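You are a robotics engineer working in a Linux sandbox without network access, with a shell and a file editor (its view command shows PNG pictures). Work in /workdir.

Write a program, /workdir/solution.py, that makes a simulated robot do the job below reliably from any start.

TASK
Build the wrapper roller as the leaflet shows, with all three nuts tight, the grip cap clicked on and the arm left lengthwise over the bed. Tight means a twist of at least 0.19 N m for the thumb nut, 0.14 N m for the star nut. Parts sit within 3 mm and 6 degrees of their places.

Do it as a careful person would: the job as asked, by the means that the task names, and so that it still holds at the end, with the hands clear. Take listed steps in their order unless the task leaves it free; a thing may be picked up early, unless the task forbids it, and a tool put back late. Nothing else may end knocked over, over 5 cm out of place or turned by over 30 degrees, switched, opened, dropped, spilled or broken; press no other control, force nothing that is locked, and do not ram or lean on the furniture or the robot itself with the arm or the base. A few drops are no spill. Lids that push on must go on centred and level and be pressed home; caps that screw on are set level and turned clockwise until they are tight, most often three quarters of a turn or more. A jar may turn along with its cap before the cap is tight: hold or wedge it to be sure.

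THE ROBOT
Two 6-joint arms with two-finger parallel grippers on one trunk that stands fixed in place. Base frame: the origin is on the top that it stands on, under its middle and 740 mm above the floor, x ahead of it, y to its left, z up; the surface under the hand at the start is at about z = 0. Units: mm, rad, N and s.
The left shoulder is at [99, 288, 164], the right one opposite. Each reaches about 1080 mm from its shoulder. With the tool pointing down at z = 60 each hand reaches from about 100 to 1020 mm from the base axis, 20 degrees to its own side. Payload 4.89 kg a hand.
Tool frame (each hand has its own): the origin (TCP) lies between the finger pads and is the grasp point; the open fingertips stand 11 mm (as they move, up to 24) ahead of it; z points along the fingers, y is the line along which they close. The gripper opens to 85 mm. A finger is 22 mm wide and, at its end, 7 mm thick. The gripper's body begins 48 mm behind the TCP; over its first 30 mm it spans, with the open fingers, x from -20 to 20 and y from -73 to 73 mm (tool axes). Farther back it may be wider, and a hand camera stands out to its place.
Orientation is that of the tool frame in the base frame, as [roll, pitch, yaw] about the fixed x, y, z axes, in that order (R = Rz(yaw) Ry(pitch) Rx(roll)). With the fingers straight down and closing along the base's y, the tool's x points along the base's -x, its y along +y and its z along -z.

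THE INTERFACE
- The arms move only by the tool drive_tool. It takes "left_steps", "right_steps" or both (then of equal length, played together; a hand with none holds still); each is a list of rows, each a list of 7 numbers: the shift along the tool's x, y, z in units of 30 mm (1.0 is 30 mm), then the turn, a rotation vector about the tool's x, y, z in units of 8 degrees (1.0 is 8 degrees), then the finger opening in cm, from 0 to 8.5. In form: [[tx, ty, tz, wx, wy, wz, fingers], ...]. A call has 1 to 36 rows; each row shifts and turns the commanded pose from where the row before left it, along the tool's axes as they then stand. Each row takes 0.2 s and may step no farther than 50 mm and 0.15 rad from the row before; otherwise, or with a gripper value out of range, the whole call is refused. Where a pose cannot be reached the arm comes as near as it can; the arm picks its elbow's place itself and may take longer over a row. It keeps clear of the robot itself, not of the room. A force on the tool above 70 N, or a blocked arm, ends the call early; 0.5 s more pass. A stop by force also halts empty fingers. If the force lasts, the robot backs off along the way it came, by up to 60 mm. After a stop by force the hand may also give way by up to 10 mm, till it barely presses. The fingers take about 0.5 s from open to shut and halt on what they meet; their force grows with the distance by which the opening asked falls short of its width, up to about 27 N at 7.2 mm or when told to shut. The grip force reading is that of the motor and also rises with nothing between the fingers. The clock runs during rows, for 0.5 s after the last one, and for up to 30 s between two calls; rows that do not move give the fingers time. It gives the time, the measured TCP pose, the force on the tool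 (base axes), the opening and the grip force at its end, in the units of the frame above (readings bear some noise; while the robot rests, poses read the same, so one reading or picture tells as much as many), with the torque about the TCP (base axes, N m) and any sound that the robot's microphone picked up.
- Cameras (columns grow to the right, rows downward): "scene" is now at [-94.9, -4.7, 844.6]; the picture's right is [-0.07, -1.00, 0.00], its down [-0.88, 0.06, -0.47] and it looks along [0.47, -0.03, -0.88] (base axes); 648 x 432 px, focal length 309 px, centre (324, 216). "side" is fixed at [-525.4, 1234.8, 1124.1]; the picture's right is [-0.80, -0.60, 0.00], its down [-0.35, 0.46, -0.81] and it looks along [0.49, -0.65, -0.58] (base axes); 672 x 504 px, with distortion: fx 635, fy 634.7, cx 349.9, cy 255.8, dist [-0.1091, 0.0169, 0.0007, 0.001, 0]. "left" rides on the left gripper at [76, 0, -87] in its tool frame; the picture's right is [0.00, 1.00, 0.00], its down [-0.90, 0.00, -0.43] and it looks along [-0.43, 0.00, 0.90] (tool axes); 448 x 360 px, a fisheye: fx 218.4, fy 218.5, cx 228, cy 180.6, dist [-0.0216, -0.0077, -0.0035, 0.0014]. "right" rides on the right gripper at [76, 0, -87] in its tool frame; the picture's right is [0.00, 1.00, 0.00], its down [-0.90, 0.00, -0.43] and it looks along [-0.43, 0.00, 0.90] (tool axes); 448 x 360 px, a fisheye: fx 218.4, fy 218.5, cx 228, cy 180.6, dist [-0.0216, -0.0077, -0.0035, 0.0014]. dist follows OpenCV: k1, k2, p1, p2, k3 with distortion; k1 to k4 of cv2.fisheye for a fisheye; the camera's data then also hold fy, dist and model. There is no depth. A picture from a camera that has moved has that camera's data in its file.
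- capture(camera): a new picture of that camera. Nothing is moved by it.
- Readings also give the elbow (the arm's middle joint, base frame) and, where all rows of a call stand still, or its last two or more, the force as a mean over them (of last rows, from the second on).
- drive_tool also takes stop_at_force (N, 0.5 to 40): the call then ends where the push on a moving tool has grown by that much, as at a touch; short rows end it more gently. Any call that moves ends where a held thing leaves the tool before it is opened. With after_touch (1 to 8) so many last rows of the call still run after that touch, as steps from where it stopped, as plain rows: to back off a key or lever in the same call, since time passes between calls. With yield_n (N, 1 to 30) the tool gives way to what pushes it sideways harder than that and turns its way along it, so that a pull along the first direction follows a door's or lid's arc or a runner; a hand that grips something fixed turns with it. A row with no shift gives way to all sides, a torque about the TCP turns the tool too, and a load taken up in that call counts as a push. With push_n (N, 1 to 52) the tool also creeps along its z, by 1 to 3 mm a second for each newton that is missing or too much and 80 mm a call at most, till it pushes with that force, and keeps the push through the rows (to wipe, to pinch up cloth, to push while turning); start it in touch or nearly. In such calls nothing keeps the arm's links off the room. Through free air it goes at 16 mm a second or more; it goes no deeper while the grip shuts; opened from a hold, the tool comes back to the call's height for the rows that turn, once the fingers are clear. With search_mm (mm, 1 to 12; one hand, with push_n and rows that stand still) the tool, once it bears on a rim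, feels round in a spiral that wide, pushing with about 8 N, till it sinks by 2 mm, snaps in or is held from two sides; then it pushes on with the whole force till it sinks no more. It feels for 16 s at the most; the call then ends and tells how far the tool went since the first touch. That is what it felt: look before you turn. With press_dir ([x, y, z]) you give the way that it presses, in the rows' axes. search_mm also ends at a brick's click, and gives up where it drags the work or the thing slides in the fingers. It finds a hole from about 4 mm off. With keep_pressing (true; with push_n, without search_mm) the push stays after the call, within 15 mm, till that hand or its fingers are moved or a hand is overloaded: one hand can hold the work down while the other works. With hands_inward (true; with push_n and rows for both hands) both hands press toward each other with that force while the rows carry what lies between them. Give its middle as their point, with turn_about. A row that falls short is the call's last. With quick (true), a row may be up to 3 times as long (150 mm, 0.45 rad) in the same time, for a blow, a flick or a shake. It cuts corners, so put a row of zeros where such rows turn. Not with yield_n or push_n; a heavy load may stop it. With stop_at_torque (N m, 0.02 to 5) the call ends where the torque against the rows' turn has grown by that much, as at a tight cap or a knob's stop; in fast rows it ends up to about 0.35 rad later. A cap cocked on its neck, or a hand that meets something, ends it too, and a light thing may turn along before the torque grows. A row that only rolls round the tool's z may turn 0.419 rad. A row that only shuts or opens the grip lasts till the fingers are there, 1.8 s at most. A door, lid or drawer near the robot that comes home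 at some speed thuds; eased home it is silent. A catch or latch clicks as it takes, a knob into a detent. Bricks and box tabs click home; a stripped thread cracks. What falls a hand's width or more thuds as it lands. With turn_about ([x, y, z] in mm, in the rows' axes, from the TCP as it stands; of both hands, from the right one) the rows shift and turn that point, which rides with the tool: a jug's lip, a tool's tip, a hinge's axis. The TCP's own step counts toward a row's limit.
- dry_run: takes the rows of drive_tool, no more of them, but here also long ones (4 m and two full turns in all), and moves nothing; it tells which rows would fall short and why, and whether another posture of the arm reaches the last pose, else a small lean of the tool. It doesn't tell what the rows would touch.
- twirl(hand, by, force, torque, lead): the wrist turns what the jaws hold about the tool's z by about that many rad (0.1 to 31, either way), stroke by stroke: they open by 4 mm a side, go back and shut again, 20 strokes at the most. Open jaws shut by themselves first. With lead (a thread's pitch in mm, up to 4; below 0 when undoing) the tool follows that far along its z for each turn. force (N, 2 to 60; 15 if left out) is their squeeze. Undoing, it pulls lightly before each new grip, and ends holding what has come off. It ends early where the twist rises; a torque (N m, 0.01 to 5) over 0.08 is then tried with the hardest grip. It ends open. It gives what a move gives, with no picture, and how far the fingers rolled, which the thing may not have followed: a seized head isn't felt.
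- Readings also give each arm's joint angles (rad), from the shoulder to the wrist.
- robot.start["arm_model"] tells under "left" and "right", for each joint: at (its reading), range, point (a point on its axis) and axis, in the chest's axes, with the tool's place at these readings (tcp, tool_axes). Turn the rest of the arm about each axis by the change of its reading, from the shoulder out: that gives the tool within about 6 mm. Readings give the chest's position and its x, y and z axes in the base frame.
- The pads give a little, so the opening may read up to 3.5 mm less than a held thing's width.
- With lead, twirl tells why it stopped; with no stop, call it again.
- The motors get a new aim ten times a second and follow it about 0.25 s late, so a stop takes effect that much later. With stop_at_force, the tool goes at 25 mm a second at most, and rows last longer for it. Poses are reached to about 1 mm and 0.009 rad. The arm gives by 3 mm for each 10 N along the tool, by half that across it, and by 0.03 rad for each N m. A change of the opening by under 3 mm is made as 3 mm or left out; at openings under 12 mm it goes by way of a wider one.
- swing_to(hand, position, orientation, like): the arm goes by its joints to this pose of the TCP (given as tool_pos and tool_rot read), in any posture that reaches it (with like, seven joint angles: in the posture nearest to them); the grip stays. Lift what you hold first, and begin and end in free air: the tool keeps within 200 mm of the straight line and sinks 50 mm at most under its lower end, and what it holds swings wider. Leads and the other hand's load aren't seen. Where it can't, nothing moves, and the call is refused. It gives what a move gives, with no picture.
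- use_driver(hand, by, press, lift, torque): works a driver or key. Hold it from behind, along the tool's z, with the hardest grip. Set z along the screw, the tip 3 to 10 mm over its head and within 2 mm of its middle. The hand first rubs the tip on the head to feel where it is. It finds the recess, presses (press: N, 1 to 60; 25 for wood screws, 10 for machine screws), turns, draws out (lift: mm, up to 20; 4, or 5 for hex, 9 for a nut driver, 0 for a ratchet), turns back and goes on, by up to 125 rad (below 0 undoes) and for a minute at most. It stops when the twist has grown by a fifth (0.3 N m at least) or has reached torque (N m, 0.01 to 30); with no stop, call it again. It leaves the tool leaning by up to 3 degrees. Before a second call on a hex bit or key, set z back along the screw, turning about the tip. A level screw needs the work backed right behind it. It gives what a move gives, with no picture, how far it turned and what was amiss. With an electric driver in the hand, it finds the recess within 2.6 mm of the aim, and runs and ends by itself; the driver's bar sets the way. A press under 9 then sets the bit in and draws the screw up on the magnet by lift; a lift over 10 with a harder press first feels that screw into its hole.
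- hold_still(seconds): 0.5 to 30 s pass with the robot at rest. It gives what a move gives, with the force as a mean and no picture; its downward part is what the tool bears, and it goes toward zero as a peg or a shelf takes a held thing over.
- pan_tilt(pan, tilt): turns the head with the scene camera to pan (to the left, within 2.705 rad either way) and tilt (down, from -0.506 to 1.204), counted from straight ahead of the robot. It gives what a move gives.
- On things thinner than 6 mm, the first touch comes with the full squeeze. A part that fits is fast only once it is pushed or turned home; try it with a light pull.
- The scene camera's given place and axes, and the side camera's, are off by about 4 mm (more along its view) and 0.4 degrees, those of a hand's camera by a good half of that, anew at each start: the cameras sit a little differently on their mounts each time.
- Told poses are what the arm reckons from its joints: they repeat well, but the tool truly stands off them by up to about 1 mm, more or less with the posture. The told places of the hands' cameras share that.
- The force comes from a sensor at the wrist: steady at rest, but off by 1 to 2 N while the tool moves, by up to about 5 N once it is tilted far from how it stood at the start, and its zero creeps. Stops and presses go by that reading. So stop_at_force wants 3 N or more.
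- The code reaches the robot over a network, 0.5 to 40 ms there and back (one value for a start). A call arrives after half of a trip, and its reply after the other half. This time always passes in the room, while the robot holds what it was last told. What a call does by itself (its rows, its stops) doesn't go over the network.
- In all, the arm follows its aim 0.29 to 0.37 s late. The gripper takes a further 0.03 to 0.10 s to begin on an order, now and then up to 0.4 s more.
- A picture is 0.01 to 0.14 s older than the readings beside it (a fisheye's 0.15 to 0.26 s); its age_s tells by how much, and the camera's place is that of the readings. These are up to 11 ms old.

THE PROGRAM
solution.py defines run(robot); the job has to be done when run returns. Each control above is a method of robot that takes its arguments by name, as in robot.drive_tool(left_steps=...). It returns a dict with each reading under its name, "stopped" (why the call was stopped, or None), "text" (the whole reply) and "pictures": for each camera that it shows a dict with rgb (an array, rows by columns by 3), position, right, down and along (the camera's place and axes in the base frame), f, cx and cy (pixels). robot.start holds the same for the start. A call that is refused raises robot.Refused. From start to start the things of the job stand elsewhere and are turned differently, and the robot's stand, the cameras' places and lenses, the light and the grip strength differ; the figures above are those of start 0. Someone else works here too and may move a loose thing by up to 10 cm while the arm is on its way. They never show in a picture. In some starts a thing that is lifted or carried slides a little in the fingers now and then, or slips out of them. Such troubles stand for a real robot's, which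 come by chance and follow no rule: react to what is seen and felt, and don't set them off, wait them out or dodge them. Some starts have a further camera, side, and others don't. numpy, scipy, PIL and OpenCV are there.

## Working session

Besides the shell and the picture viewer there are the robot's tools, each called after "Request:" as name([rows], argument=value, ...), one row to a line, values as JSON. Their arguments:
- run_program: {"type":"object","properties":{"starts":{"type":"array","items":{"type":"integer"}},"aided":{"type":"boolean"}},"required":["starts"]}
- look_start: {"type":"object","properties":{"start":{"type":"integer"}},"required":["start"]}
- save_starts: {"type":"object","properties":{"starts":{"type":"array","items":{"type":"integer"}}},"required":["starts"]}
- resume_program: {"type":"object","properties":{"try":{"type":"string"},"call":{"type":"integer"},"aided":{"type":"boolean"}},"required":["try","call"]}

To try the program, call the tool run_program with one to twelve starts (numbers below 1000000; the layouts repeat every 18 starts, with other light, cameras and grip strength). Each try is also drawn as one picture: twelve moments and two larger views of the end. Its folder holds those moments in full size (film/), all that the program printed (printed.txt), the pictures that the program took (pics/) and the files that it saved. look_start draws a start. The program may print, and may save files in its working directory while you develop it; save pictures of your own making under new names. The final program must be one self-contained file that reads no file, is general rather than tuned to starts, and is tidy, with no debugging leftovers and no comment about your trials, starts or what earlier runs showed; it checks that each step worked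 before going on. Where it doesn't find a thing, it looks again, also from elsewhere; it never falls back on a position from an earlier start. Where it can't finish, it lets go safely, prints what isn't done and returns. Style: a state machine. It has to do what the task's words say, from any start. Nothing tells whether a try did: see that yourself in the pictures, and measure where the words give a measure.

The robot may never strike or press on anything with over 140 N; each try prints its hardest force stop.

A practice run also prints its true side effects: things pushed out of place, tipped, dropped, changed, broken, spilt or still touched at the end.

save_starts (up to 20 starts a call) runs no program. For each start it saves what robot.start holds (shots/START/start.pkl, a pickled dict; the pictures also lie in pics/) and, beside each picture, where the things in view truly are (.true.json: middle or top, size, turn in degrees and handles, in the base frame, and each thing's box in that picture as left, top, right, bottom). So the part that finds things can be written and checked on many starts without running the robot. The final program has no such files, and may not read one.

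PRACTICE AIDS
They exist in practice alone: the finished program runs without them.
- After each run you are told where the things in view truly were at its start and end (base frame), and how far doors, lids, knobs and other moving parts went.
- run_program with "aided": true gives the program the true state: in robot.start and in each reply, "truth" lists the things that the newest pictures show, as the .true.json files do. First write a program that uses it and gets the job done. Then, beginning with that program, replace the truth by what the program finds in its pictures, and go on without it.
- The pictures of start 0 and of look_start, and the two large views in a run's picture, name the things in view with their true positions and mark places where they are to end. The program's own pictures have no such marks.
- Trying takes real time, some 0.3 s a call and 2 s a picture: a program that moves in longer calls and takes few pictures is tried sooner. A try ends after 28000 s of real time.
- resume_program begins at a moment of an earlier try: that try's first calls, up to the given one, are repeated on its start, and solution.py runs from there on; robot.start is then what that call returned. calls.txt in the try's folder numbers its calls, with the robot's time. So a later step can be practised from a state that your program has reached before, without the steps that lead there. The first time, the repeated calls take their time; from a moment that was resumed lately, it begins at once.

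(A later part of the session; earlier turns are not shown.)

View /workdir/v/mont0.png

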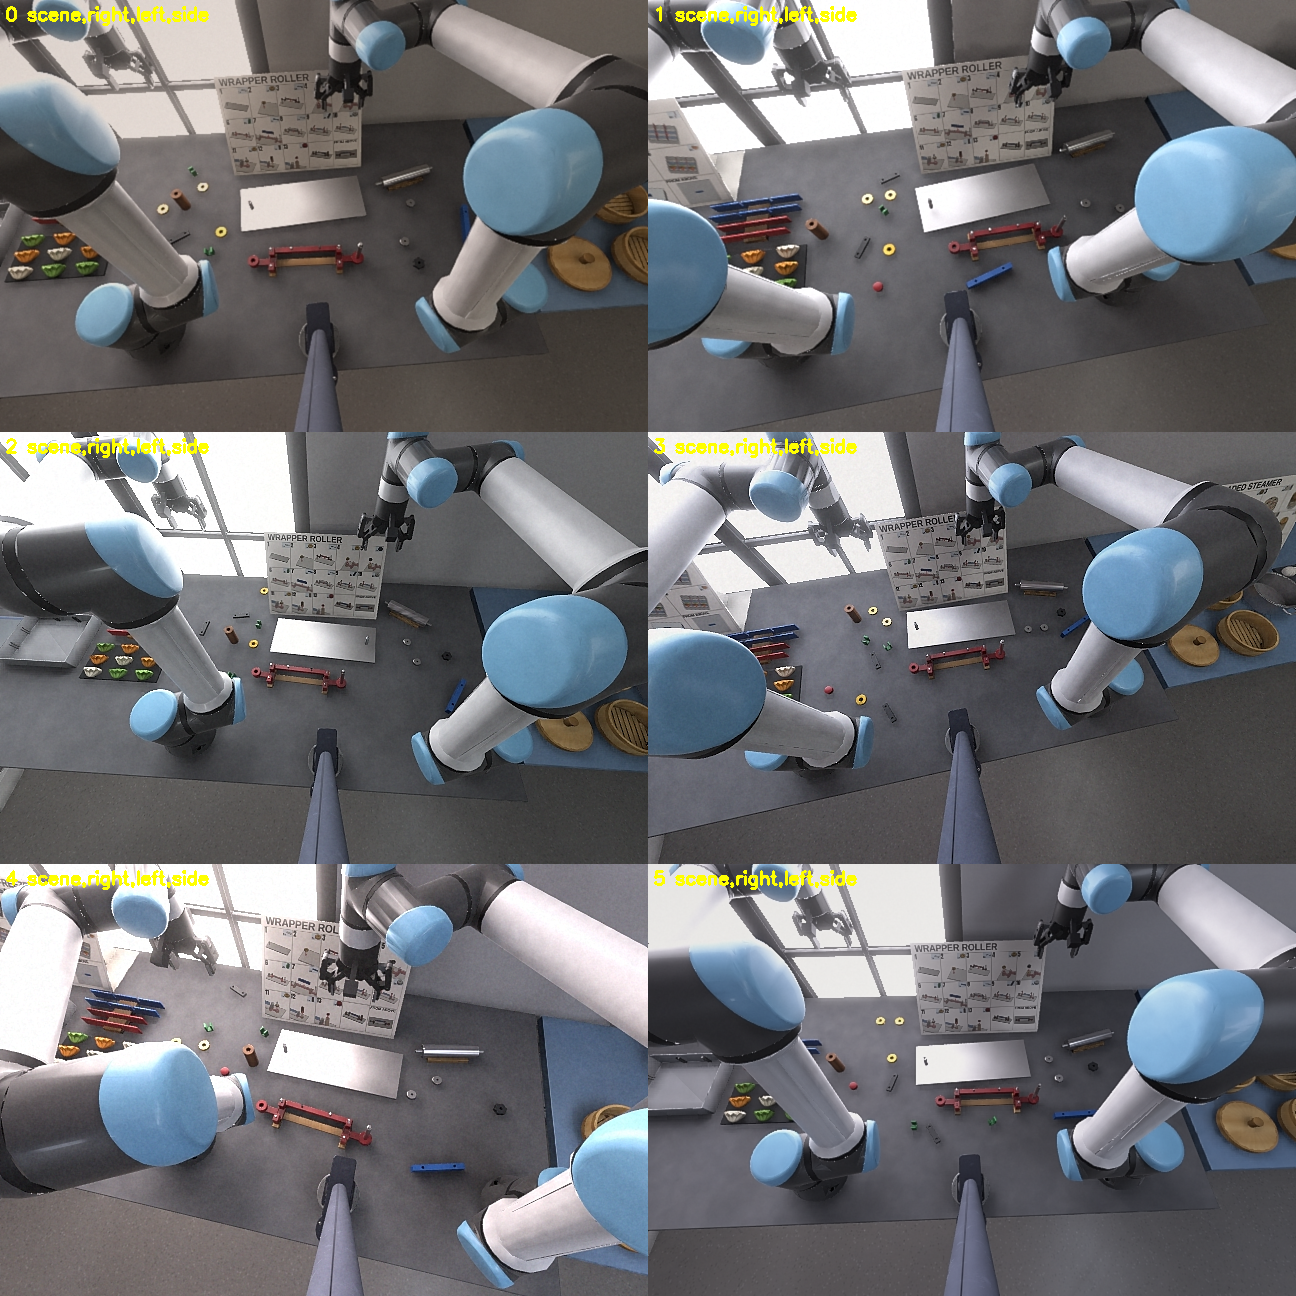

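View /workdir/v/mont1.png

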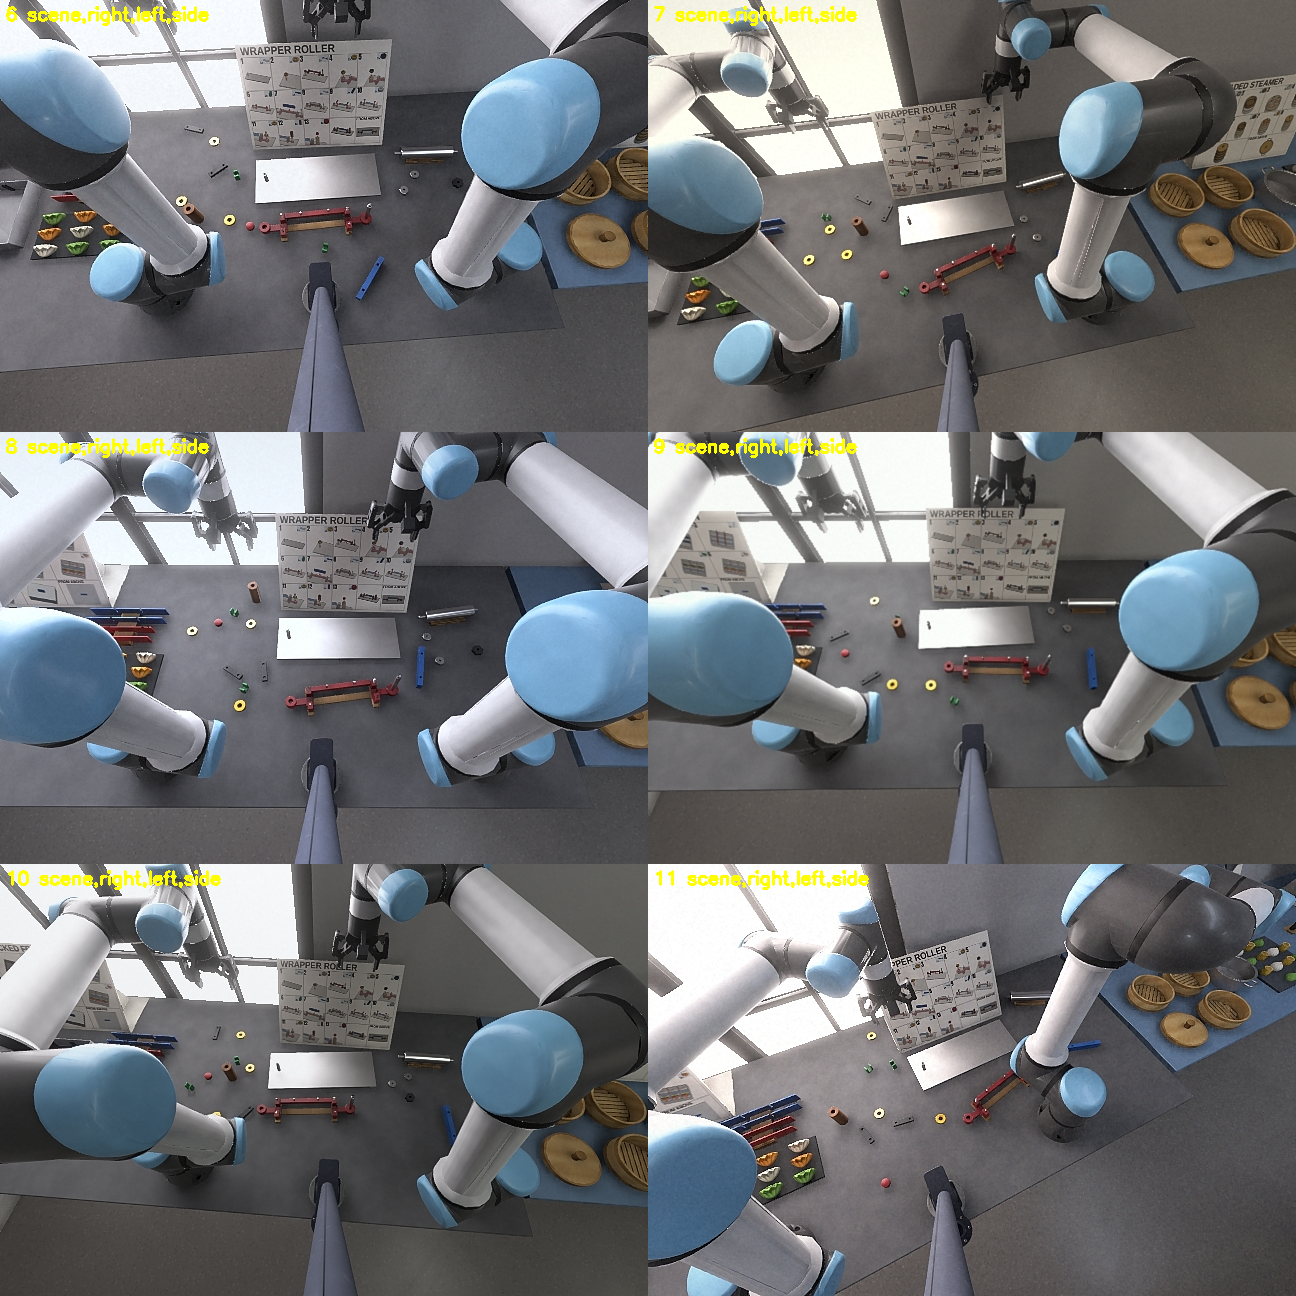

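View /workdir/v/mont2.png

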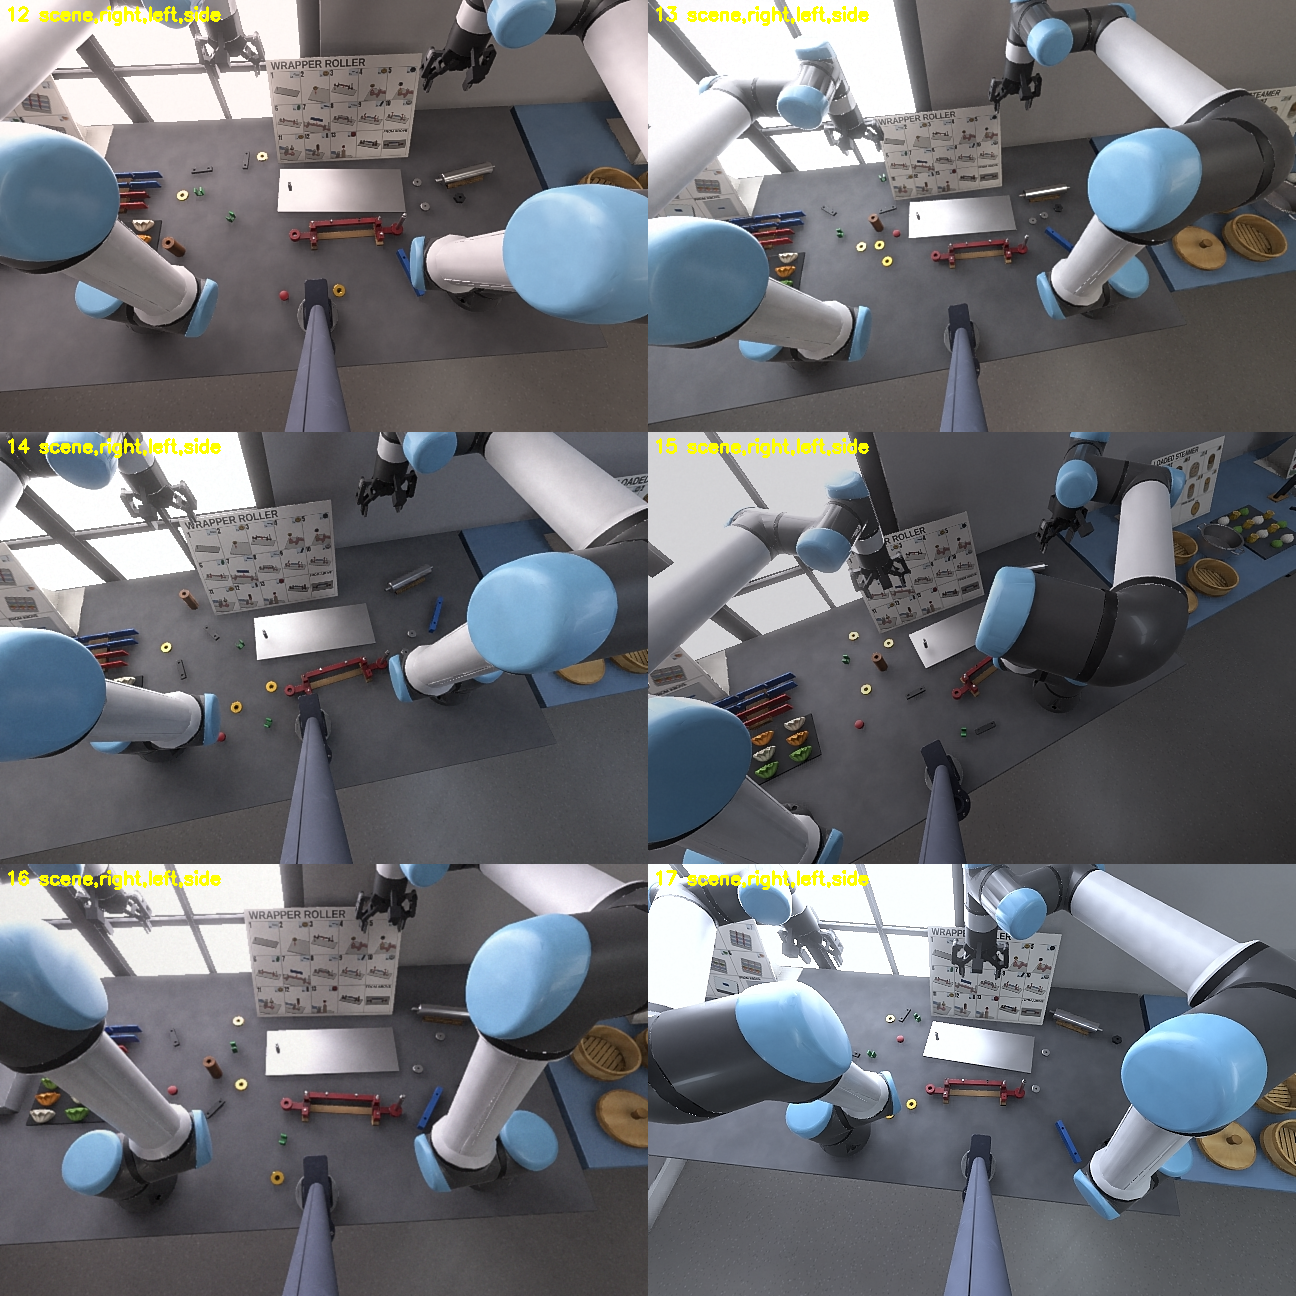

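```bash
cd /workdir; cat > lay.py <<'E'
import json,glob,pickle,numpy as np
for i in range(18):
    T={}
    for f in glob.glob(f'shots/{i}/pics/*.true.json'):
        for t in json.load(open(f))['things']:
            T[(t['name'],tuple(t['centre']))]=t
    s=pickle.load(open(f'shots/{i}/start.pkl','rb'))
    print('==',i,len(T),s['left_tool_pos'],s['left_tool_rot'],s['right_tool_pos'],s['right_tool_rot'],s['head pan, tilt'], s['arm_model']['left']['point'][0],s['arm_model']['right']['point'][0], s['chest position'], s['pictures']['scene']['position'],s['pictures']['scene']['f'],s['pictures']['left']['f'])
    print('   '+'; '.join(f"{k[0].split()[-1]} {int(k[1][0])},{int(k[1][1])},{int(k[1][2])} y{int(t['yaw'])}" for k,t in sorted(T.items())))
E
python3 lay.py
```

```text
== 0 16 [640.8, 451.6, 284.7] [3.142, 0.0, -3.141] [551.7, -100.3, 255.5] [3.142, 0.0, 3.141] [-0.072, 1.077] [60.0, 420.0, 0.0] [60.0, -420.0, 0.0] [0.0, -0.0, 164.1] [-94.9  -4.7 844.6] 308.6 218.4
   block 261,300,13 y-173; block 549,383,13 y-52; cover 256,466,5 y-112; cover 317,399,5 y28; collar 325,274,4 y-171; collar 417,461,4 y170; collar 490,347,4 y-50; wiper 289,-455,13 y-11; cap 235,394,8 y74; bed 408,29,30 y-86; nut 183,-291,9 y-158; drum 471,-303,27 y15; arm 216,24,61 y-92; nut 251,-265,8 y74; nut 378,-307,8 y61; grip 426,394,38 y149
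== 1 16 [513.3, 227.5, 305.9] [-3.141, 0.0, -3.14] [487.8, -277.1, 247.1] [3.142, 0.0, 3.142] [-0.175, 1.114] [60.0, 420.0, 0.0] [60.0, -420.0, 0.0] [-0.1, -0.1, 164.0] [-98.2 -10.9 842.2] 318.9 218.4
   block 82,19,13 y110; block 364,170,13 y127; cover 263,237,5 y-119; cover 481,149,5 y19; collar 243,164,4 y-163; collar 416,218,4 y-31; collar 417,150,4 y119; wiper 120,-95,13 y105; cap 143,198,8 y159; bed 365,-122,30 y-86; nut 314,-603,9 y84; drum 493,-490,27 y12; arm 213,-161,61 y-90; nut 253,-512,8 y-113; nut 286,-419,8 y130; grip 322,348,38 y-172
== 2 16 [636.2, 476.9, 307.2] [3.141, 0.0, 3.141] [546.3, -128.4, 331.3] [-3.142, 0.0, -3.142] [0.056, 1.042] [60.0, 420.0, 0.0] [60.0, -420.0, 0.0] [-0.2, -0.1, 163.9] [-92.4   3.7 846.8] 261.6 218.4
   block 252,336,13 y168; block 467,282,13 y82; cover 445,489,5 y84; cover 512,361,5 y-171; collar 135,288,4 y-68; collar 386,288,4 y-95; collar 644,293,4 y-80; wiper 225,-419,13 y148; cap 195,407,8 y144; bed 419,27,30 y87; nut 375,-416,9 y167; drum 546,-288,27 y-32; arm 257,104,61 y-94; nut 345,-306,8 y-73; nut 426,-280,8 y-4; grip 399,364,38 y95
== 3 16 [522.2, 206.2, 299.3] [-3.14, 0.0, -3.14] [537.4, -161.1, 251.6] [3.142, 0.0, -3.141] [-0.199, 1.119] [60.0, 420.0, 0.0] [60.0, -420.0, 0.0] [0.0, 0.1, 164.1] [-98.9 -12.3 841.8] 265.6 218.4
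   block 358,198,13 y-156; block 396,272,13 y62; cover 129,210,5 y114; cover 317,245,5 y-72; collar 189,295,4 y80; collar 464,196,4 y-76; collar 523,245,4 y6; wiper 304,-468,13 y114; cap 241,397,8 y179; bed 402,-65,30 y-93; nut 371,-440,9 y89; drum 489,-396,27 y-17; arm 254,-30,61 y-91; nut 321,-357,8 y107; nut 327,-298,8 y20; grip 500,305,38 y39
== 4 16 [405.9, 441.3, 269.7] [-3.14, 0.0, -3.138] [385.2, 49.6, 295.2] [-3.14, 0.0, -3.141] [0.211, 1.107] [60.0, 420.0, 0.0] [60.0, -420.0, 0.0] [0.1, 0.1, 163.8] [-98.2  13.2 842.5] 323.3 218.4
   block 404,488,13 y24; block 422,313,13 y-28; cover 274,552,5 y160; cover 569,450,5 y154; collar 199,303,4 y168; collar 333,571,4 y-61; collar 342,482,4 y109; wiper 117,-234,13 y104; cap 269,388,8 y5; bed 365,76,30 y-92; nut 313,-394,9 y-111; drum 461,-244,27 y11; arm 169,100,61 y-96; nut 306,-152,8 y-121; nut 366,-219,8 y83; grip 318,318,38 y115
== 5 16 [662.8, 383.3, 282.6] [3.142, 0.0, 3.142] [583.5, -263.0, 293.6] [3.141, 0.001, -3.141] [-0.03, 1.089] [60.0, 420.0, 0.0] [60.0, -420.0, 0.0] [0.1, 0.1, 163.9] [-95.5  -1.9 843.8] 284.5 218.4
   block 187,165,13 y90; block 193,-72,13 y-159; cover 164,107,5 y120; cover 341,247,5 y-107; collar 435,257,4 y-63; collar 595,244,4 y72; collar 599,315,4 y24; wiper 205,-328,13 y92; cap 331,372,8 y-90; bed 411,-18,30 y-87; nut 374,-424,9 y-36; drum 474,-423,27 y15; arm 263,-61,61 y-90; nut 334,-302,8 y-62; nut 408,-280,8 y57; grip 403,430,38 y-148
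== 6 16 [634.7, 367.7, 319.0] [-3.141, 0.0, 3.141] [555.8, -75.4, 345.4] [3.141, 0.0, 3.142] [-0.07, 1.18] [60.0, 420.0, 0.0] [60.0, -420.0, 0.0] [-0.1, -0.1, 164.0] [-102.2   -4.1  838.2] 303.6 218.4
   block 135,-18,13 y-105; block 389,238,13 y-76; cover 418,301,5 y-143; cover 583,391,5 y-19; collar 243,256,4 y-148; collar 315,404,4 y23; collar 527,319,4 y50; wiper 43,-133,13 y-37; cap 219,195,8 y70; bed 365,-10,30 y-90; nut 312,-438,9 y-33; drum 419,-356,27 y-3; arm 211,2,61 y-88; nut 300,-270,8 y1; nut 351,-313,8 y-146; grip 256,350,38 y66
== 7 16 [648.4, 328.2, 261.1] [-3.142, 0.0, -3.141] [658.5, -266.5, 269.4] [-3.141, 0.0, 3.142] [-0.195, 1.03] [60.0, 420.0, 0.0] [60.0, -420.0, 0.0] [0.0, 0.1, 164.0] [-92.9 -13.3 847.6] 282.1 218.4
   block 184,129,13 y46; block 491,371,13 y171; cover 474,170,5 y65; cover 548,253,5 y-37; collar 341,302,4 y-173; collar 345,418,4 y-34; collar 445,360,4 y-105; wiper 210,-419,13 y-96; cap 250,187,8 y92; bed 415,-60,30 y-90; nut 364,-531,9 y-112; drum 495,-392,27 y7; arm 221,-71,61 y-75; nut 281,-311,8 y149; nut 358,-288,8 y113; grip 417,250,38 y-171
== 8 16 [511.4, 230.8, 291.0] [-3.141, 0.0, 3.142] [531.1, -180.8, 304.6] [3.142, 0.0, 3.14] [-0.002, 1.059] [60.0, 420.0, 0.0] [60.0, -420.0, 0.0] [0.1, -0.1, 164.1] [-9.360e+01 -1.000e-01  8.457e+02] 307.5 218.4
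   block 236,225,13 y-113; block 502,292,13 y-22; cover 290,268,5 y147; cover 293,175,5 y99; collar 186,233,4 y85; collar 434,419,4 y139; collar 462,234,4 y104; wiper 306,-294,13 y169; cap 466,340,8 y-21; bed 410,-49,30 y-89; nut 365,-481,9 y-119; drum 493,-409,27 y9; arm 213,-58,61 y-82; nut 328,-357,8 y-26; nut 413,-332,8 y-65; grip 566,227,38 y-6
== 9 16 [519.7, 328.1, 331.1] [3.142, 0.0, 3.141] [555.4, -81.0, 341.7] [3.142, 0.0, -3.142] [-0.019, 1.091] [60.0, 420.0, 0.0] [60.0, -420.0, 0.0] [-0.1, 0.2, 164.1] [-95.7  -1.2 843.6] 287.3 218.4
   block 161,53,13 y154; block 450,256,13 y68; cover 240,315,5 y-145; cover 393,444,5 y-151; collar 214,126,4 y24; collar 217,244,4 y8; collar 534,346,4 y-23; wiper 262,-372,13 y-7; cap 324,409,8 y-107; bed 422,-13,30 y-87; nut 208,-444,9 y-143; drum 501,-409,27 y-1; arm 263,-75,61 y-92; nut 409,-321,8 y139; nut 482,-275,8 y-86; grip 399,237,38 y-146
== 10 16 [488.6, 352.2, 308.5] [-3.141, 0.0, -3.14] [559.6, -44.6, 341.1] [3.142, 0.0, -3.141] [0.075, 1.063] [60.0, 420.0, 0.0] [60.0, -420.0, 0.0] [0.0, -0.2, 163.8] [-94.    4.9 845.4] 269.6 218.4
   block 305,498,13 y166; block 424,359,13 y-70; cover 225,289,5 y-127; cover 552,473,5 y-89; collar 206,381,4 y-138; collar 401,308,4 y-104; collar 549,375,4 y-73; wiper 231,-384,13 y4; cap 355,449,8 y-23; bed 414,46,30 y-84; nut 323,-264,9 y179; drum 479,-329,27 y-1; arm 252,84,61 y-85; nut 372,-206,8 y-3; nut 406,-264,8 y18; grip 359,363,38 y-157
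== 11 16 [470.3, -64.8, 254.2] [3.141, 0.0, 3.142] [338.9, -902.5, 251.0] [3.141, 0.001, 3.141] [-0.452, 1.073] [60.0, 420.0, 0.0] [60.0, -420.0, 0.0] [0.1, 0.0, 163.8] [-101.1  -28.6  844.7] 277.2 218.4
   block 483,-8,13 y-79; block 506,74,13 y26; cover 274,31,5 y-8; cover 282,147,5 y-73; collar 229,-79,4 y136; collar 332,91,4 y-144; collar 646,25,4 y133; wiper 257,-647,13 y74; cap 119,137,8 y-79; bed 424,-254,30 y-89; nut 428,-652,9 y-15; drum 540,-601,27 y-24; arm 224,-295,61 y-75; nut 257,-496,8 y-81; nut 314,-506,8 y114; grip 363,202,38 y176
== 12 16 [537.8, 160.8, 303.6] [3.141, 0.0, 3.141] [454.8, -328.8, 313.0] [-3.141, 0.001, 3.141] [-0.065, 1.14] [60.0, 420.0, 0.0] [60.0, -420.0, 0.0] [-0.0, -0.0, 164.0] [-99.3  -3.9 840.5] 309.8 218.4
   block 293,238,13 y58; block 385,338,13 y8; cover 468,341,5 y-175; cover 497,203,5 y-94; collar 63,-60,4 y72; collar 379,390,4 y-128; collar 507,151,4 y-41; wiper 98,-254,13 y17; cap 59,86,8 y-136; bed 366,-92,30 y-94; nut 314,-446,9 y-10; drum 389,-477,27 y12; arm 224,-94,61 y-89; nut 292,-336,8 y-52; nut 377,-329,8 y-96; grip 201,377,38 y-65
== 13 16 [518.3, 215.6, 273.6] [-3.141, 0.0, 3.141] [568.3, -241.7, 328.0] [-3.141, 0.002, 3.142] [-0.162, 1.035] [60.0, 420.0, 0.0] [60.0, -420.0, 0.0] [0.1, -0.1, 164.0] [-92.7 -11.  847.4] 265.6 218.4
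   block 399,376,13 y-84; block 626,230,13 y20; cover 479,214,5 y12; cover 508,429,5 y141; collar 271,214,4 y-170; collar 335,240,4 y-29; collar 339,301,4 y32; wiper 248,-381,13 y35; cap 370,181,8 y-65; bed 406,-55,30 y-94; nut 381,-415,9 y-75; drum 452,-380,27 y2; arm 250,-95,61 y-93; nut 342,-306,8 y107; nut 358,-354,8 y-100; grip 406,243,38 y-5
== 14 16 [502.6, 249.1, 320.9] [3.141, 0.0, 3.142] [487.7, -276.9, 286.0] [3.14, 0.002, 3.141] [-0.188, 1.176] [60.0, 420.0, 0.0] [60.0, -420.0, 0.0] [0.1, 0.2, 163.9] [-102.9  -10.9  838.4] 283.4 218.4
   block 35,125,13 y-119; block 293,187,13 y-143; cover 247,374,5 y103; cover 358,277,5 y-54; collar 98,213,4 y-130; collar 141,105,4 y-96; collar 331,420,4 y-94; wiper 283,-462,13 y-32; cap 22,262,8 y-123; bed 302,-53,30 y-92; nut 150,-508,9 y90; drum 429,-410,27 y19; arm 133,-94,61 y-83; nut 172,-324,8 y-135; nut 230,-363,8 y-100; grip 474,334,38 y61
== 15 16 [470.3, -65.7, 263.2] [-3.14, 0.0, 3.142] [375.9, -562.2, 288.5] [-3.14, 0.0, -3.141] [-0.487, 1.049] [60.0, 420.0, 0.0] [60.0, -420.0, 0.0] [-0.1, 0.1, 164.1] [-100.7  -31.4  846.4] 277.7 218.4
   block 76,-98,13 y62; block 476,144,13 y63; cover 60,-162,5 y177; cover 261,-18,5 y1; collar 345,117,4 y-80; collar 474,-5,4 y34; collar 563,96,4 y83; wiper 274,-593,13 y-50; cap 246,168,8 y-112; bed 400,-270,30 y-89; nut 323,-691,9 y174; drum 534,-604,27 y-15; arm 221,-274,61 y-79; nut 420,-518,8 y-82; nut 453,-598,8 y-167; grip 399,44,38 y23
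== 16 16 [616.8, 435.3, 270.3] [3.142, 0.0, -3.141] [623.4, -199.5, 245.4] [-3.141, 0.0, -3.14] [-0.058, 1.127] [60.0, 420.0, 0.0] [60.0, -420.0, 0.0] [0.1, -0.1, 164.0] [-98.3  -3.5 841.3] 329.0 218.4
   block 138,81,13 y74; block 422,225,13 y103; cover 237,268,5 y-132; cover 473,410,5 y-67; collar 46,96,4 y157; collar 305,199,4 y-166; collar 522,221,4 y-5; wiper 206,-312,13 y-34; cap 296,388,8 y172; bed 401,-59,30 y-91; nut 268,-422,9 y-120; drum 509,-413,27 y-11; arm 219,-75,61 y-96; nut 326,-302,8 y-138; nut 431,-388,8 y-92; grip 344,272,38 y151
== 17 16 [469.8, 485.3, 291.6] [3.141, 0.001, -3.141] [472.0, 46.7, 286.2] [-3.141, 0.0, -3.142] [0.106, 1.14] [60.0, 420.0, 0.0] [60.0, -420.0, 0.0] [-0.1, 0.0, 164.1] [-99.5   6.5 840.6] 270.4 218.4
   block 338,408,13 y-9; block 510,279,13 y142; cover 341,486,5 y-17; cover 524,332,5 y-109; collar 133,299,4 y-112; collar 172,235,4 y164; collar 500,382,4 y2; wiper 102,-263,13 y26; cap 414,325,8 y27; bed 413,34,30 y-94; nut 490,-454,9 y-92; drum 547,-304,27 y-20; arm 236,33,61 y-86; nut 266,-165,8 y-77; nut 410,-200,8 y-113; grip 235,510,38 y158
```

```bash
cd /workdir; cat > up.py <<'E'
import sys,cv2
im=cv2.imread(sys.argv[1]); 
x0,y0,x1,y1,k=map(int,sys.argv[2:7])
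cv2.imwrite(sys.argv[7] if len(sys.argv)>7 else 'v/up.png',cv2.resize(im[y0:y1,x0:x1],None,fx=k,fy=k,interpolation=cv2.INTER_CUBIC))
E
python3 up.py shots/0/pics/000_scene.png 140 50 480 300 4 v/a.png; python3 up.py shots/0/pics/000_side.png 150 150 490 400 4 v/b.png;  python3 up.py shots/0/pics/000_right.png 0 0 448 360 3 v/c.png
```

```text
(no output)
```

View /workdir/v/a.png

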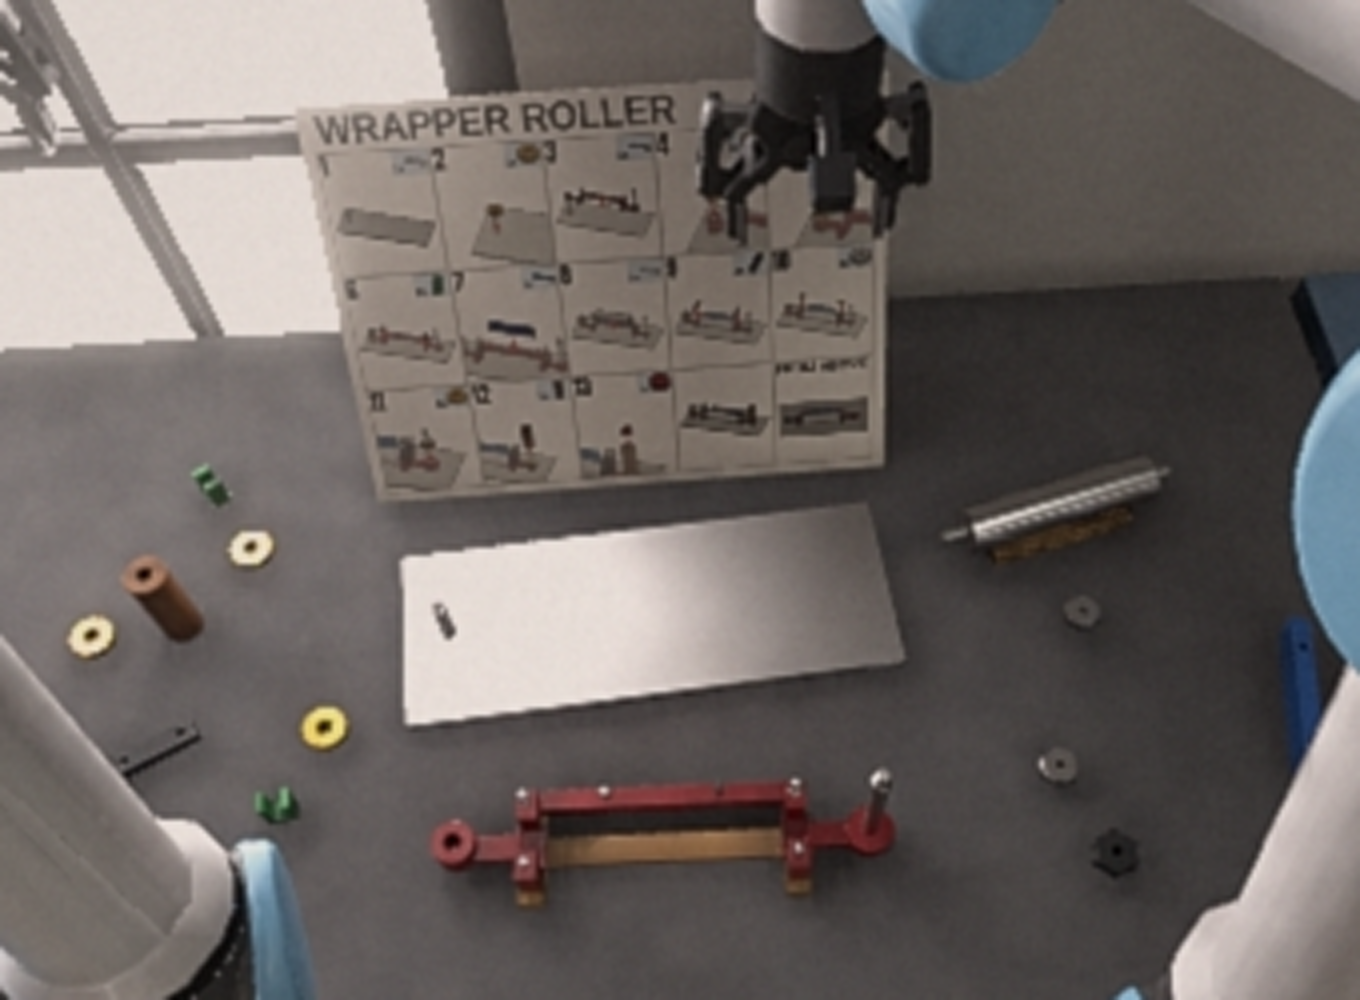

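View /workdir/v/b.png

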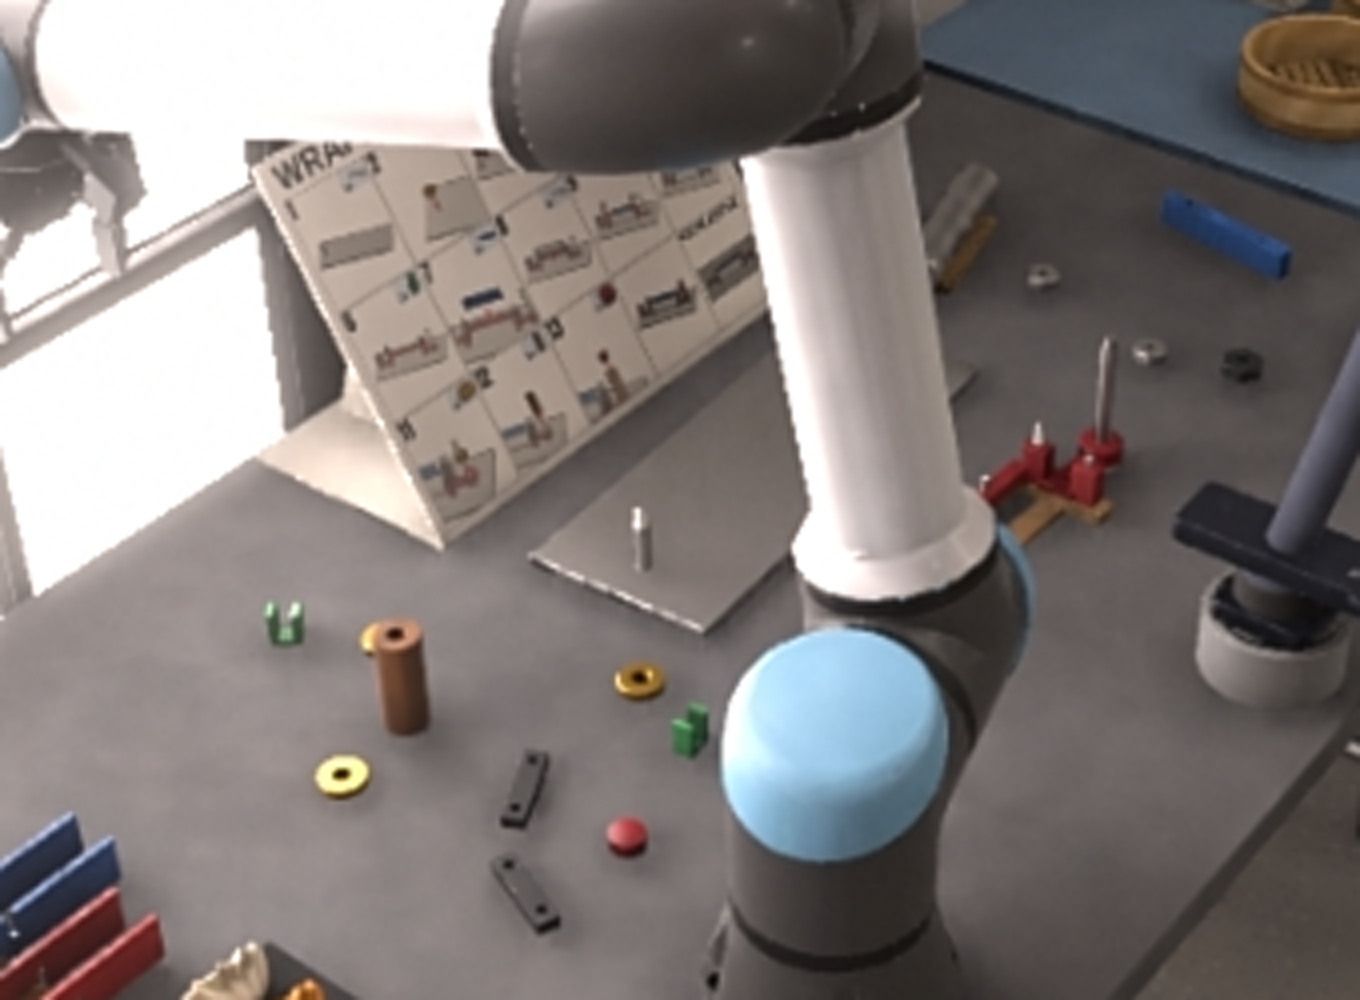

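View /workdir/v/c.png

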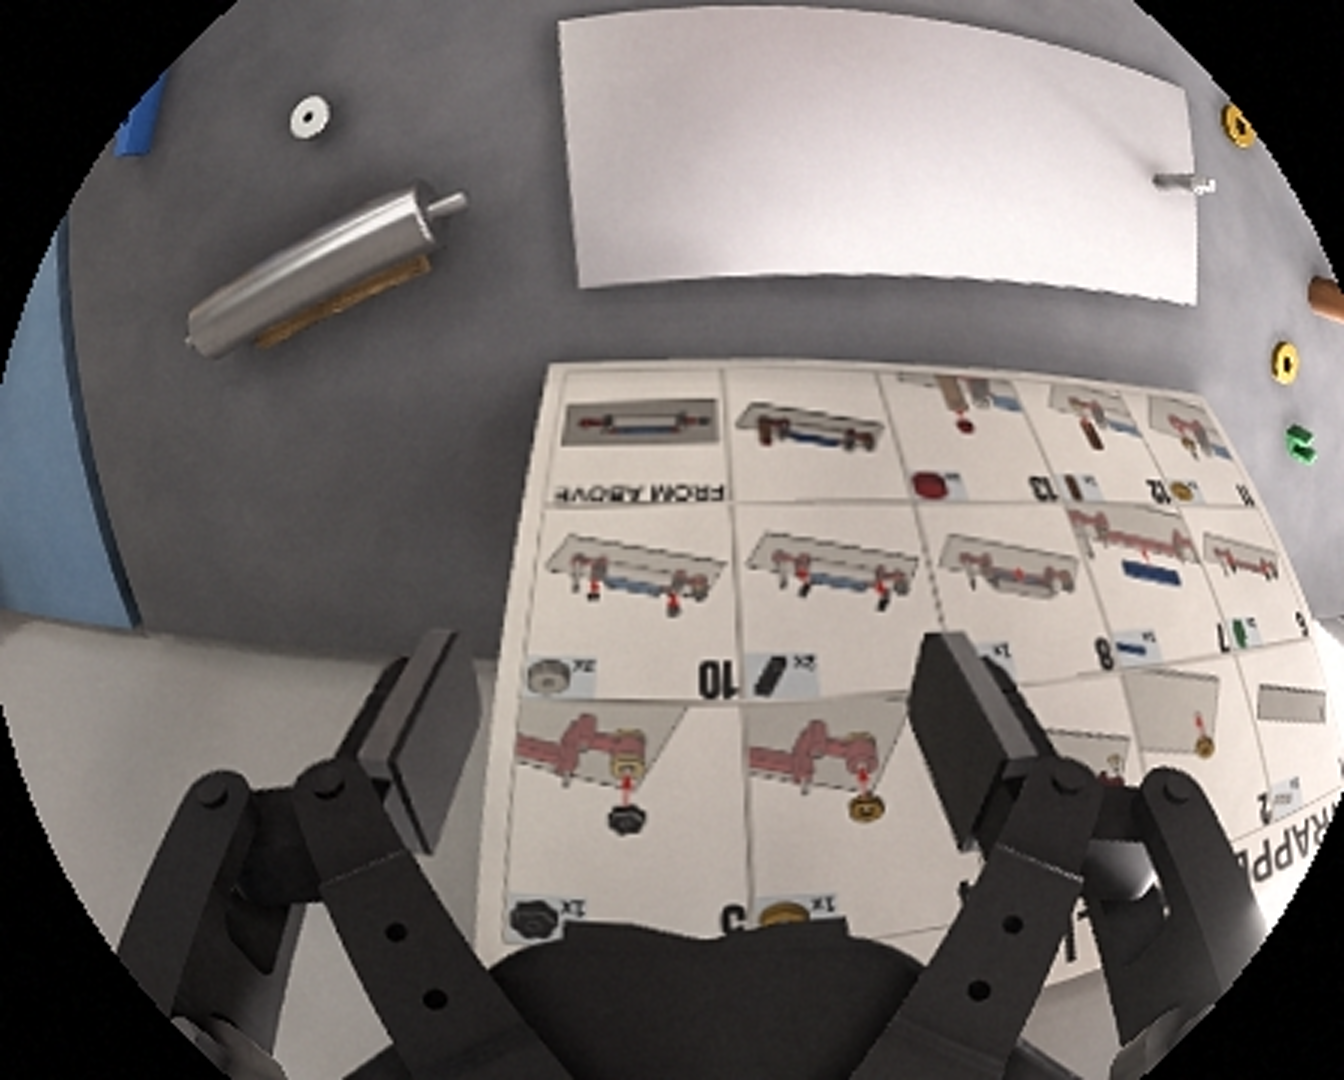

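```bash
cd /workdir; mkdir -p dev; cat > dev/base.py <<'E'
import math, time, pickle
import numpy as np, cv2
from scipy.spatial.transform import Rotation as Rot

def rpy(r): return Rot.from_euler('xyz', r).as_matrix()
def Rz(a): return Rot.from_rotvec([0,0,a]).as_matrix()
def Ry(a): return Rot.from_rotvec([0,a,0]).as_matrix()
def Rx(a): return Rot.from_rotvec([a,0,0]).as_matrix()
DOWN=np.diag([-1.,1.,-1.])
def down(yaw=0., pitch=0.):
    return Rz(yaw)@Ry(-pitch)@DOWN
class Cam:
    def __init__(s,p):
        s.rgb=p.get('rgb'); s.pos=np.array(p['position'],float)
        s.R=np.array([p['right'],p['down'],p['along']],float)
        s.f=p['f']; s.fy=p.get('fy',p['f']); s.cx=p['cx']; s.cy=p['cy']
        s.model=p.get('model'); s.dist=np.array(p.get('dist',[0]*5),float)
    def project(s,P):
        q=(np.asarray(P,float)-s.pos)@s.R.T
        if s.model=='fisheye':
            r=np.hypot(q[...,0],q[...,1])+1e-9; t=np.arctan2(r,q[...,2]); k=s.dist; t2=t*t
            d=t*(1+t2*(k[0]+t2*(k[1]+t2*(k[2]+t2*k[3]))))/r
            x,y=q[...,0]*d,q[...,1]*d
        else:
            x,y=q[...,0]/q[...,2],q[...,1]/q[...,2]
            if s.model=='radial':
                k=s.dist; r2=x*x+y*y; g=1+k[0]*r2+k[1]*r2*r2
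                x,y=x*g+2*k[2]*x*y+k[3]*(r2+2*x*x), y*g+k[2]*(r2+2*y*y)+2*k[3]*x*y
        return np.stack([s.cx+s.f*x,s.cy+s.fy*y],-1)
    def ray(s,uv):
        uv=np.asarray(uv,float); x=(uv[...,0]-s.cx)/s.f; y=(uv[...,1]-s.cy)/s.fy
        if s.model=='fisheye':
            d=np.hypot(x,y)+1e-12; t=d.copy(); k=s.dist
            for _ in range(8):
                t2=t*t; t=d/(1+t2*(k[0]+t2*(k[1]+t2*(k[2]+t2*k[3]))))
            q=np.stack([np.sin(t)*x/d,np.sin(t)*y/d,np.cos(t)],-1)
        else:
            if s.model=='radial':
                k=s.dist; x0,y0=x,y
                for _ in range(10):
                    r2=x*x+y*y; g=1+k[0]*r2+k[1]*r2*r2
                    x,y=(x0-2*k[2]*x*y-k[3]*(r2+2*x*x))/g,(y0-k[2]*(r2+2*y*y)-2*k[3]*x*y)/g
            q=np.stack([x,y,np.ones_like(x)],-1); q=q/np.linalg.norm(q,axis=-1,keepdims=True)
        return q@s.R
    def on_z(s,uv,z):
        d=s.ray(uv); return s.pos+d*((z-s.pos[2])/d[...,2])[...,None]
def tri(pairs):
    A=np.zeros((3,3)); b=np.zeros(3)
    for c,uv in pairs:
        d=c.ray(np.array(uv,float)); M=np.eye(3)-np.outer(d,d); A+=M; b+=M@c.pos
    return np.linalg.solve(A,b)
CAMP=np.array([76.,0,-87])
CAMR=np.array([[0,1,0],[-0.9026,0,-0.4305],[-0.4305,0,0.9026]])
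class Dev:
    def __init__(s,robot):
        s.r=robot; s.last=robot.start; s.cmd={}; s.open={'left':8.5,'right':8.5}; s.log=[]
    def pose(s,h):
        return np.array(s.last[h+'_tool_pos'],float), rpy(s.last[h+'_tool_rot'])
    def rows(s,h,p,R,g=None,step=45.,ang=0.14):
        p0,R0=s.pose(h)
        if g is not None: s.open[h]=g
        rv=Rot.from_matrix(R0.T@R).as_rotvec()
        n=max(1,int(math.ceil(max(np.linalg.norm(p-p0)/step,np.linalg.norm(rv)/ang))))
        rows=[]; Rc=R0; dR=Rot.from_rotvec(rv/n).as_matrix()
        for i in range(n):
            rows.append(list(Rc.T@(p-p0)/n/30)+list(rv/n/math.radians(8))+[s.open[h]]); Rc=Rc@dR
        return [[float(x) for x in r] for r in rows]
    def go(s,h,p,R,g=None,step=45.,ang=0.14,**kw):
        rows=s.rows(h,np.array(p,float),R,g,step,ang)
        for i in range(0,len(rows),36):
            s.last=s.r.drive_tool(**{h+'_steps':rows[i:i+36]},**kw)
            if s.last['stopped']: print('stopped',s.last['stopped']); break
        return s.last
    def shot(s,c,tag=''):
        r=s.r.capture(camera=c); p=r['pictures'][c]
        s.log.append(dict(tag=tag,cam=c,pic=p,read={k:v for k,v in s.last.items() if k not in('pictures','truth')},truth=r.get('truth')))
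        return Cam(p)
    def save(s,n='log.pkl'): pickle.dump(s.log,open(n,'wb'))
E
python3 - <<'E'
import sys; sys.path.insert(0,'dev')
from base import *
s=pickle.load(open('shots/0/start.pkl','rb'))
sc,sd,rt=[Cam(s['pictures'][k]) for k in('scene','side','right')]
print(tri([(sc,(214.5,77.5)),(sd,(212.5,191.3))]))
print(tri([(sc,(234.5,175)),(sd,(260.5,287))]))
print(sc.on_z(np.array([361.3,166.3]),0), rt.on_z(np.array([183,121.]),0))
print(sc.on_z(np.array([[320,305.],[320,360],[545,352],[0,395],[0,136],[464,119]]),0))
E
```

```text
[681.98577146 248.5156542  264.75884837]
[531.79136615 248.44698838   3.73507707]
[ 541.97445898 -178.04556574    0.        ] [ 533.38962819 -171.30175625    0.        ]
[[  88.74562224   -7.18082268    0.        ]
 [ -45.30887134    1.67248304    0.        ]
 [ -67.80438851 -563.34548163    0.        ]
 [ -65.82519903  762.61037287    0.        ]
 [ 771.34988168 1106.911641      0.        ]
 [ 733.12956523 -590.02131788    0.        ]]
```

```bash
cd /workdir; cat > dev/e1.py <<'E'
def run(robot):
    d=Dev(robot)
    B=np.array([532.,248.,3.]); T=np.array([682.,248.,265.]); up=(T-B)/np.linalg.norm(T-B)
    n=np.array([-up[2],0,up[0]])
    d.go('right',[430,-100,300],down(0,0))
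    R=down(0,math.radians(55))
    d.go('right',[450,-100,330],R)
    for row,h in enumerate([215,130,50]):
        cols=[-122,-42,38,118,198]
        for y in (cols if row%2==0 else cols[::-1]):
            c=B+up*h; c[1]=y
            cam=c+n*120
            print(d.go('right',cam-R@CAMP,R)['right_tool_pos'], cam-R@CAMP)
            robot.hold_still(seconds=0.5)
            d.shot('right',f'leaf{row}_{y}')
    d.go('right',[400,-100,300],R)
    d.go('right',[400,-100,300],down())
    d.save()
E
cat dev/base.py dev/e1.py > solution.py
```

```text
(no output)
```

Request:
run_program(starts=[0], aided=true)

```text
start 0: the program ran to its end; ended at 39 s after 49 calls; force stops 0; side effects: none; picture: runs/002_start0/film.png
truly, at the start (base frame, mm): roller bed middle [408.0, 29.0, 30.0], turned -86.0 degrees; swing arm middle [216.0, 24.0, 61.0], turned -92.0 degrees; brass collar middle [325.0, 274.0, 4.0], turned -171.0 degrees; brass collar middle [490.0, 347.0, 4.0], turned -50.0 degrees; brass collar middle [417.0, 461.0, 4.0], turned 170.0 degrees; bearing block middle [261.0, 300.0, 13.0], turned -173.0 degrees; bearing cover middle [317.0, 399.0, 5.0], turned 28.0 degrees; bearing block middle [549.0, 383.0, 13.0], turned -52.0 degrees; bearing cover middle [256.0, 466.0, 5.0], turned -112.0 degrees; dough wiper middle [289.0, -455.0, 13.0], turned -11.0 degrees; steel drum middle [471.0, -303.0, 27.0], turned 15.0 degrees; wooden grip middle [426.0, 394.0, 38.0], turned 149.0 degrees; thumb nut middle [251.0, -265.0, 8.0], turned 74.0 degrees; thumb nut middle [378.0, -307.0, 8.0], turned 61.0 degrees; star nut middle [183.0, -291.0, 9.0], turned -158.0 degrees; grip cap middle [235.0, 394.0, 8.0], turned 74.0 degrees
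truly, at the end (base frame, mm): roller bed middle [408.0, 29.0, 30.0], turned -86.0 degrees; swing arm middle [216.0, 24.0, 61.0], turned -92.0 degrees; brass collar middle [325.0, 274.0, 4.0], turned -171.0 degrees; brass collar middle [490.0, 347.0, 4.0], turned -50.0 degrees; brass collar middle [417.0, 461.0, 4.0], turned 170.0 degrees; bearing block middle [261.0, 300.0, 13.0], turned -173.0 degrees; bearing cover middle [317.0, 399.0, 5.0], turned 28.0 degrees; bearing block middle [549.0, 383.0, 13.0], turned -52.0 degrees; bearing cover middle [256.0, 466.0, 5.0], turned -112.0 degrees; dough wiper middle [289.0, -455.0, 13.0], turned -11.0 degrees; steel drum middle [471.0, -303.0, 27.0], turned 15.0 degrees; wooden grip middle [426.0, 394.0, 38.0], turned 149.0 degrees; thumb nut middle [251.0, -265.0, 8.0], turned 74.0 degrees; thumb nut middle [378.0, -307.0, 8.0], turned 61.0 degrees; star nut middle [183.0, -291.0, 9.0], turned -158.0 degrees; grip cap middle [235.0, 394.0, 8.0], turned 74.0 degrees
[650.7, -122.6, 262.1] [ 649.54103889 -122.          261.56123208]
[649.5, -41.3, 261.4] [649.54103889 -42.         261.56123208]
[648.6, 38.0, 262.3] [649.54103889  38.         261.56123208]
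[649.9, 117.9, 261.2] [649.54103889 118.         261.56123208]
[649.8, 198.1, 262.0] [649.54103889 198.         261.56123208]
[607.3, 197.4, 188.4] [607.30860192 198.         187.79524217]
[607.0, 118.2, 187.6] [607.30860192 118.         187.79524217]
[607.7, 37.6, 187.4] [607.30860192  38.         187.79524217]
[606.8, -42.1, 188.2] [607.30860192 -42.         187.79524217]
[607.0, -121.7, 187.2] [ 607.30860192 -122.          187.79524217]
[568.0, -121.4, 119.5] [ 567.56042595 -122.          118.36842813]
[566.6, -41.9, 118.2] [567.56042595 -42.         118.36842813]
[567.5, 38.1, 118.1] [567.56042595  38.         118.36842813]
[567.8, 118.1, 118.4] [567.56042595 118.         118.36842813]
[567.8, 197.9, 118.9] [567.56042595 198.         118.36842813]
```

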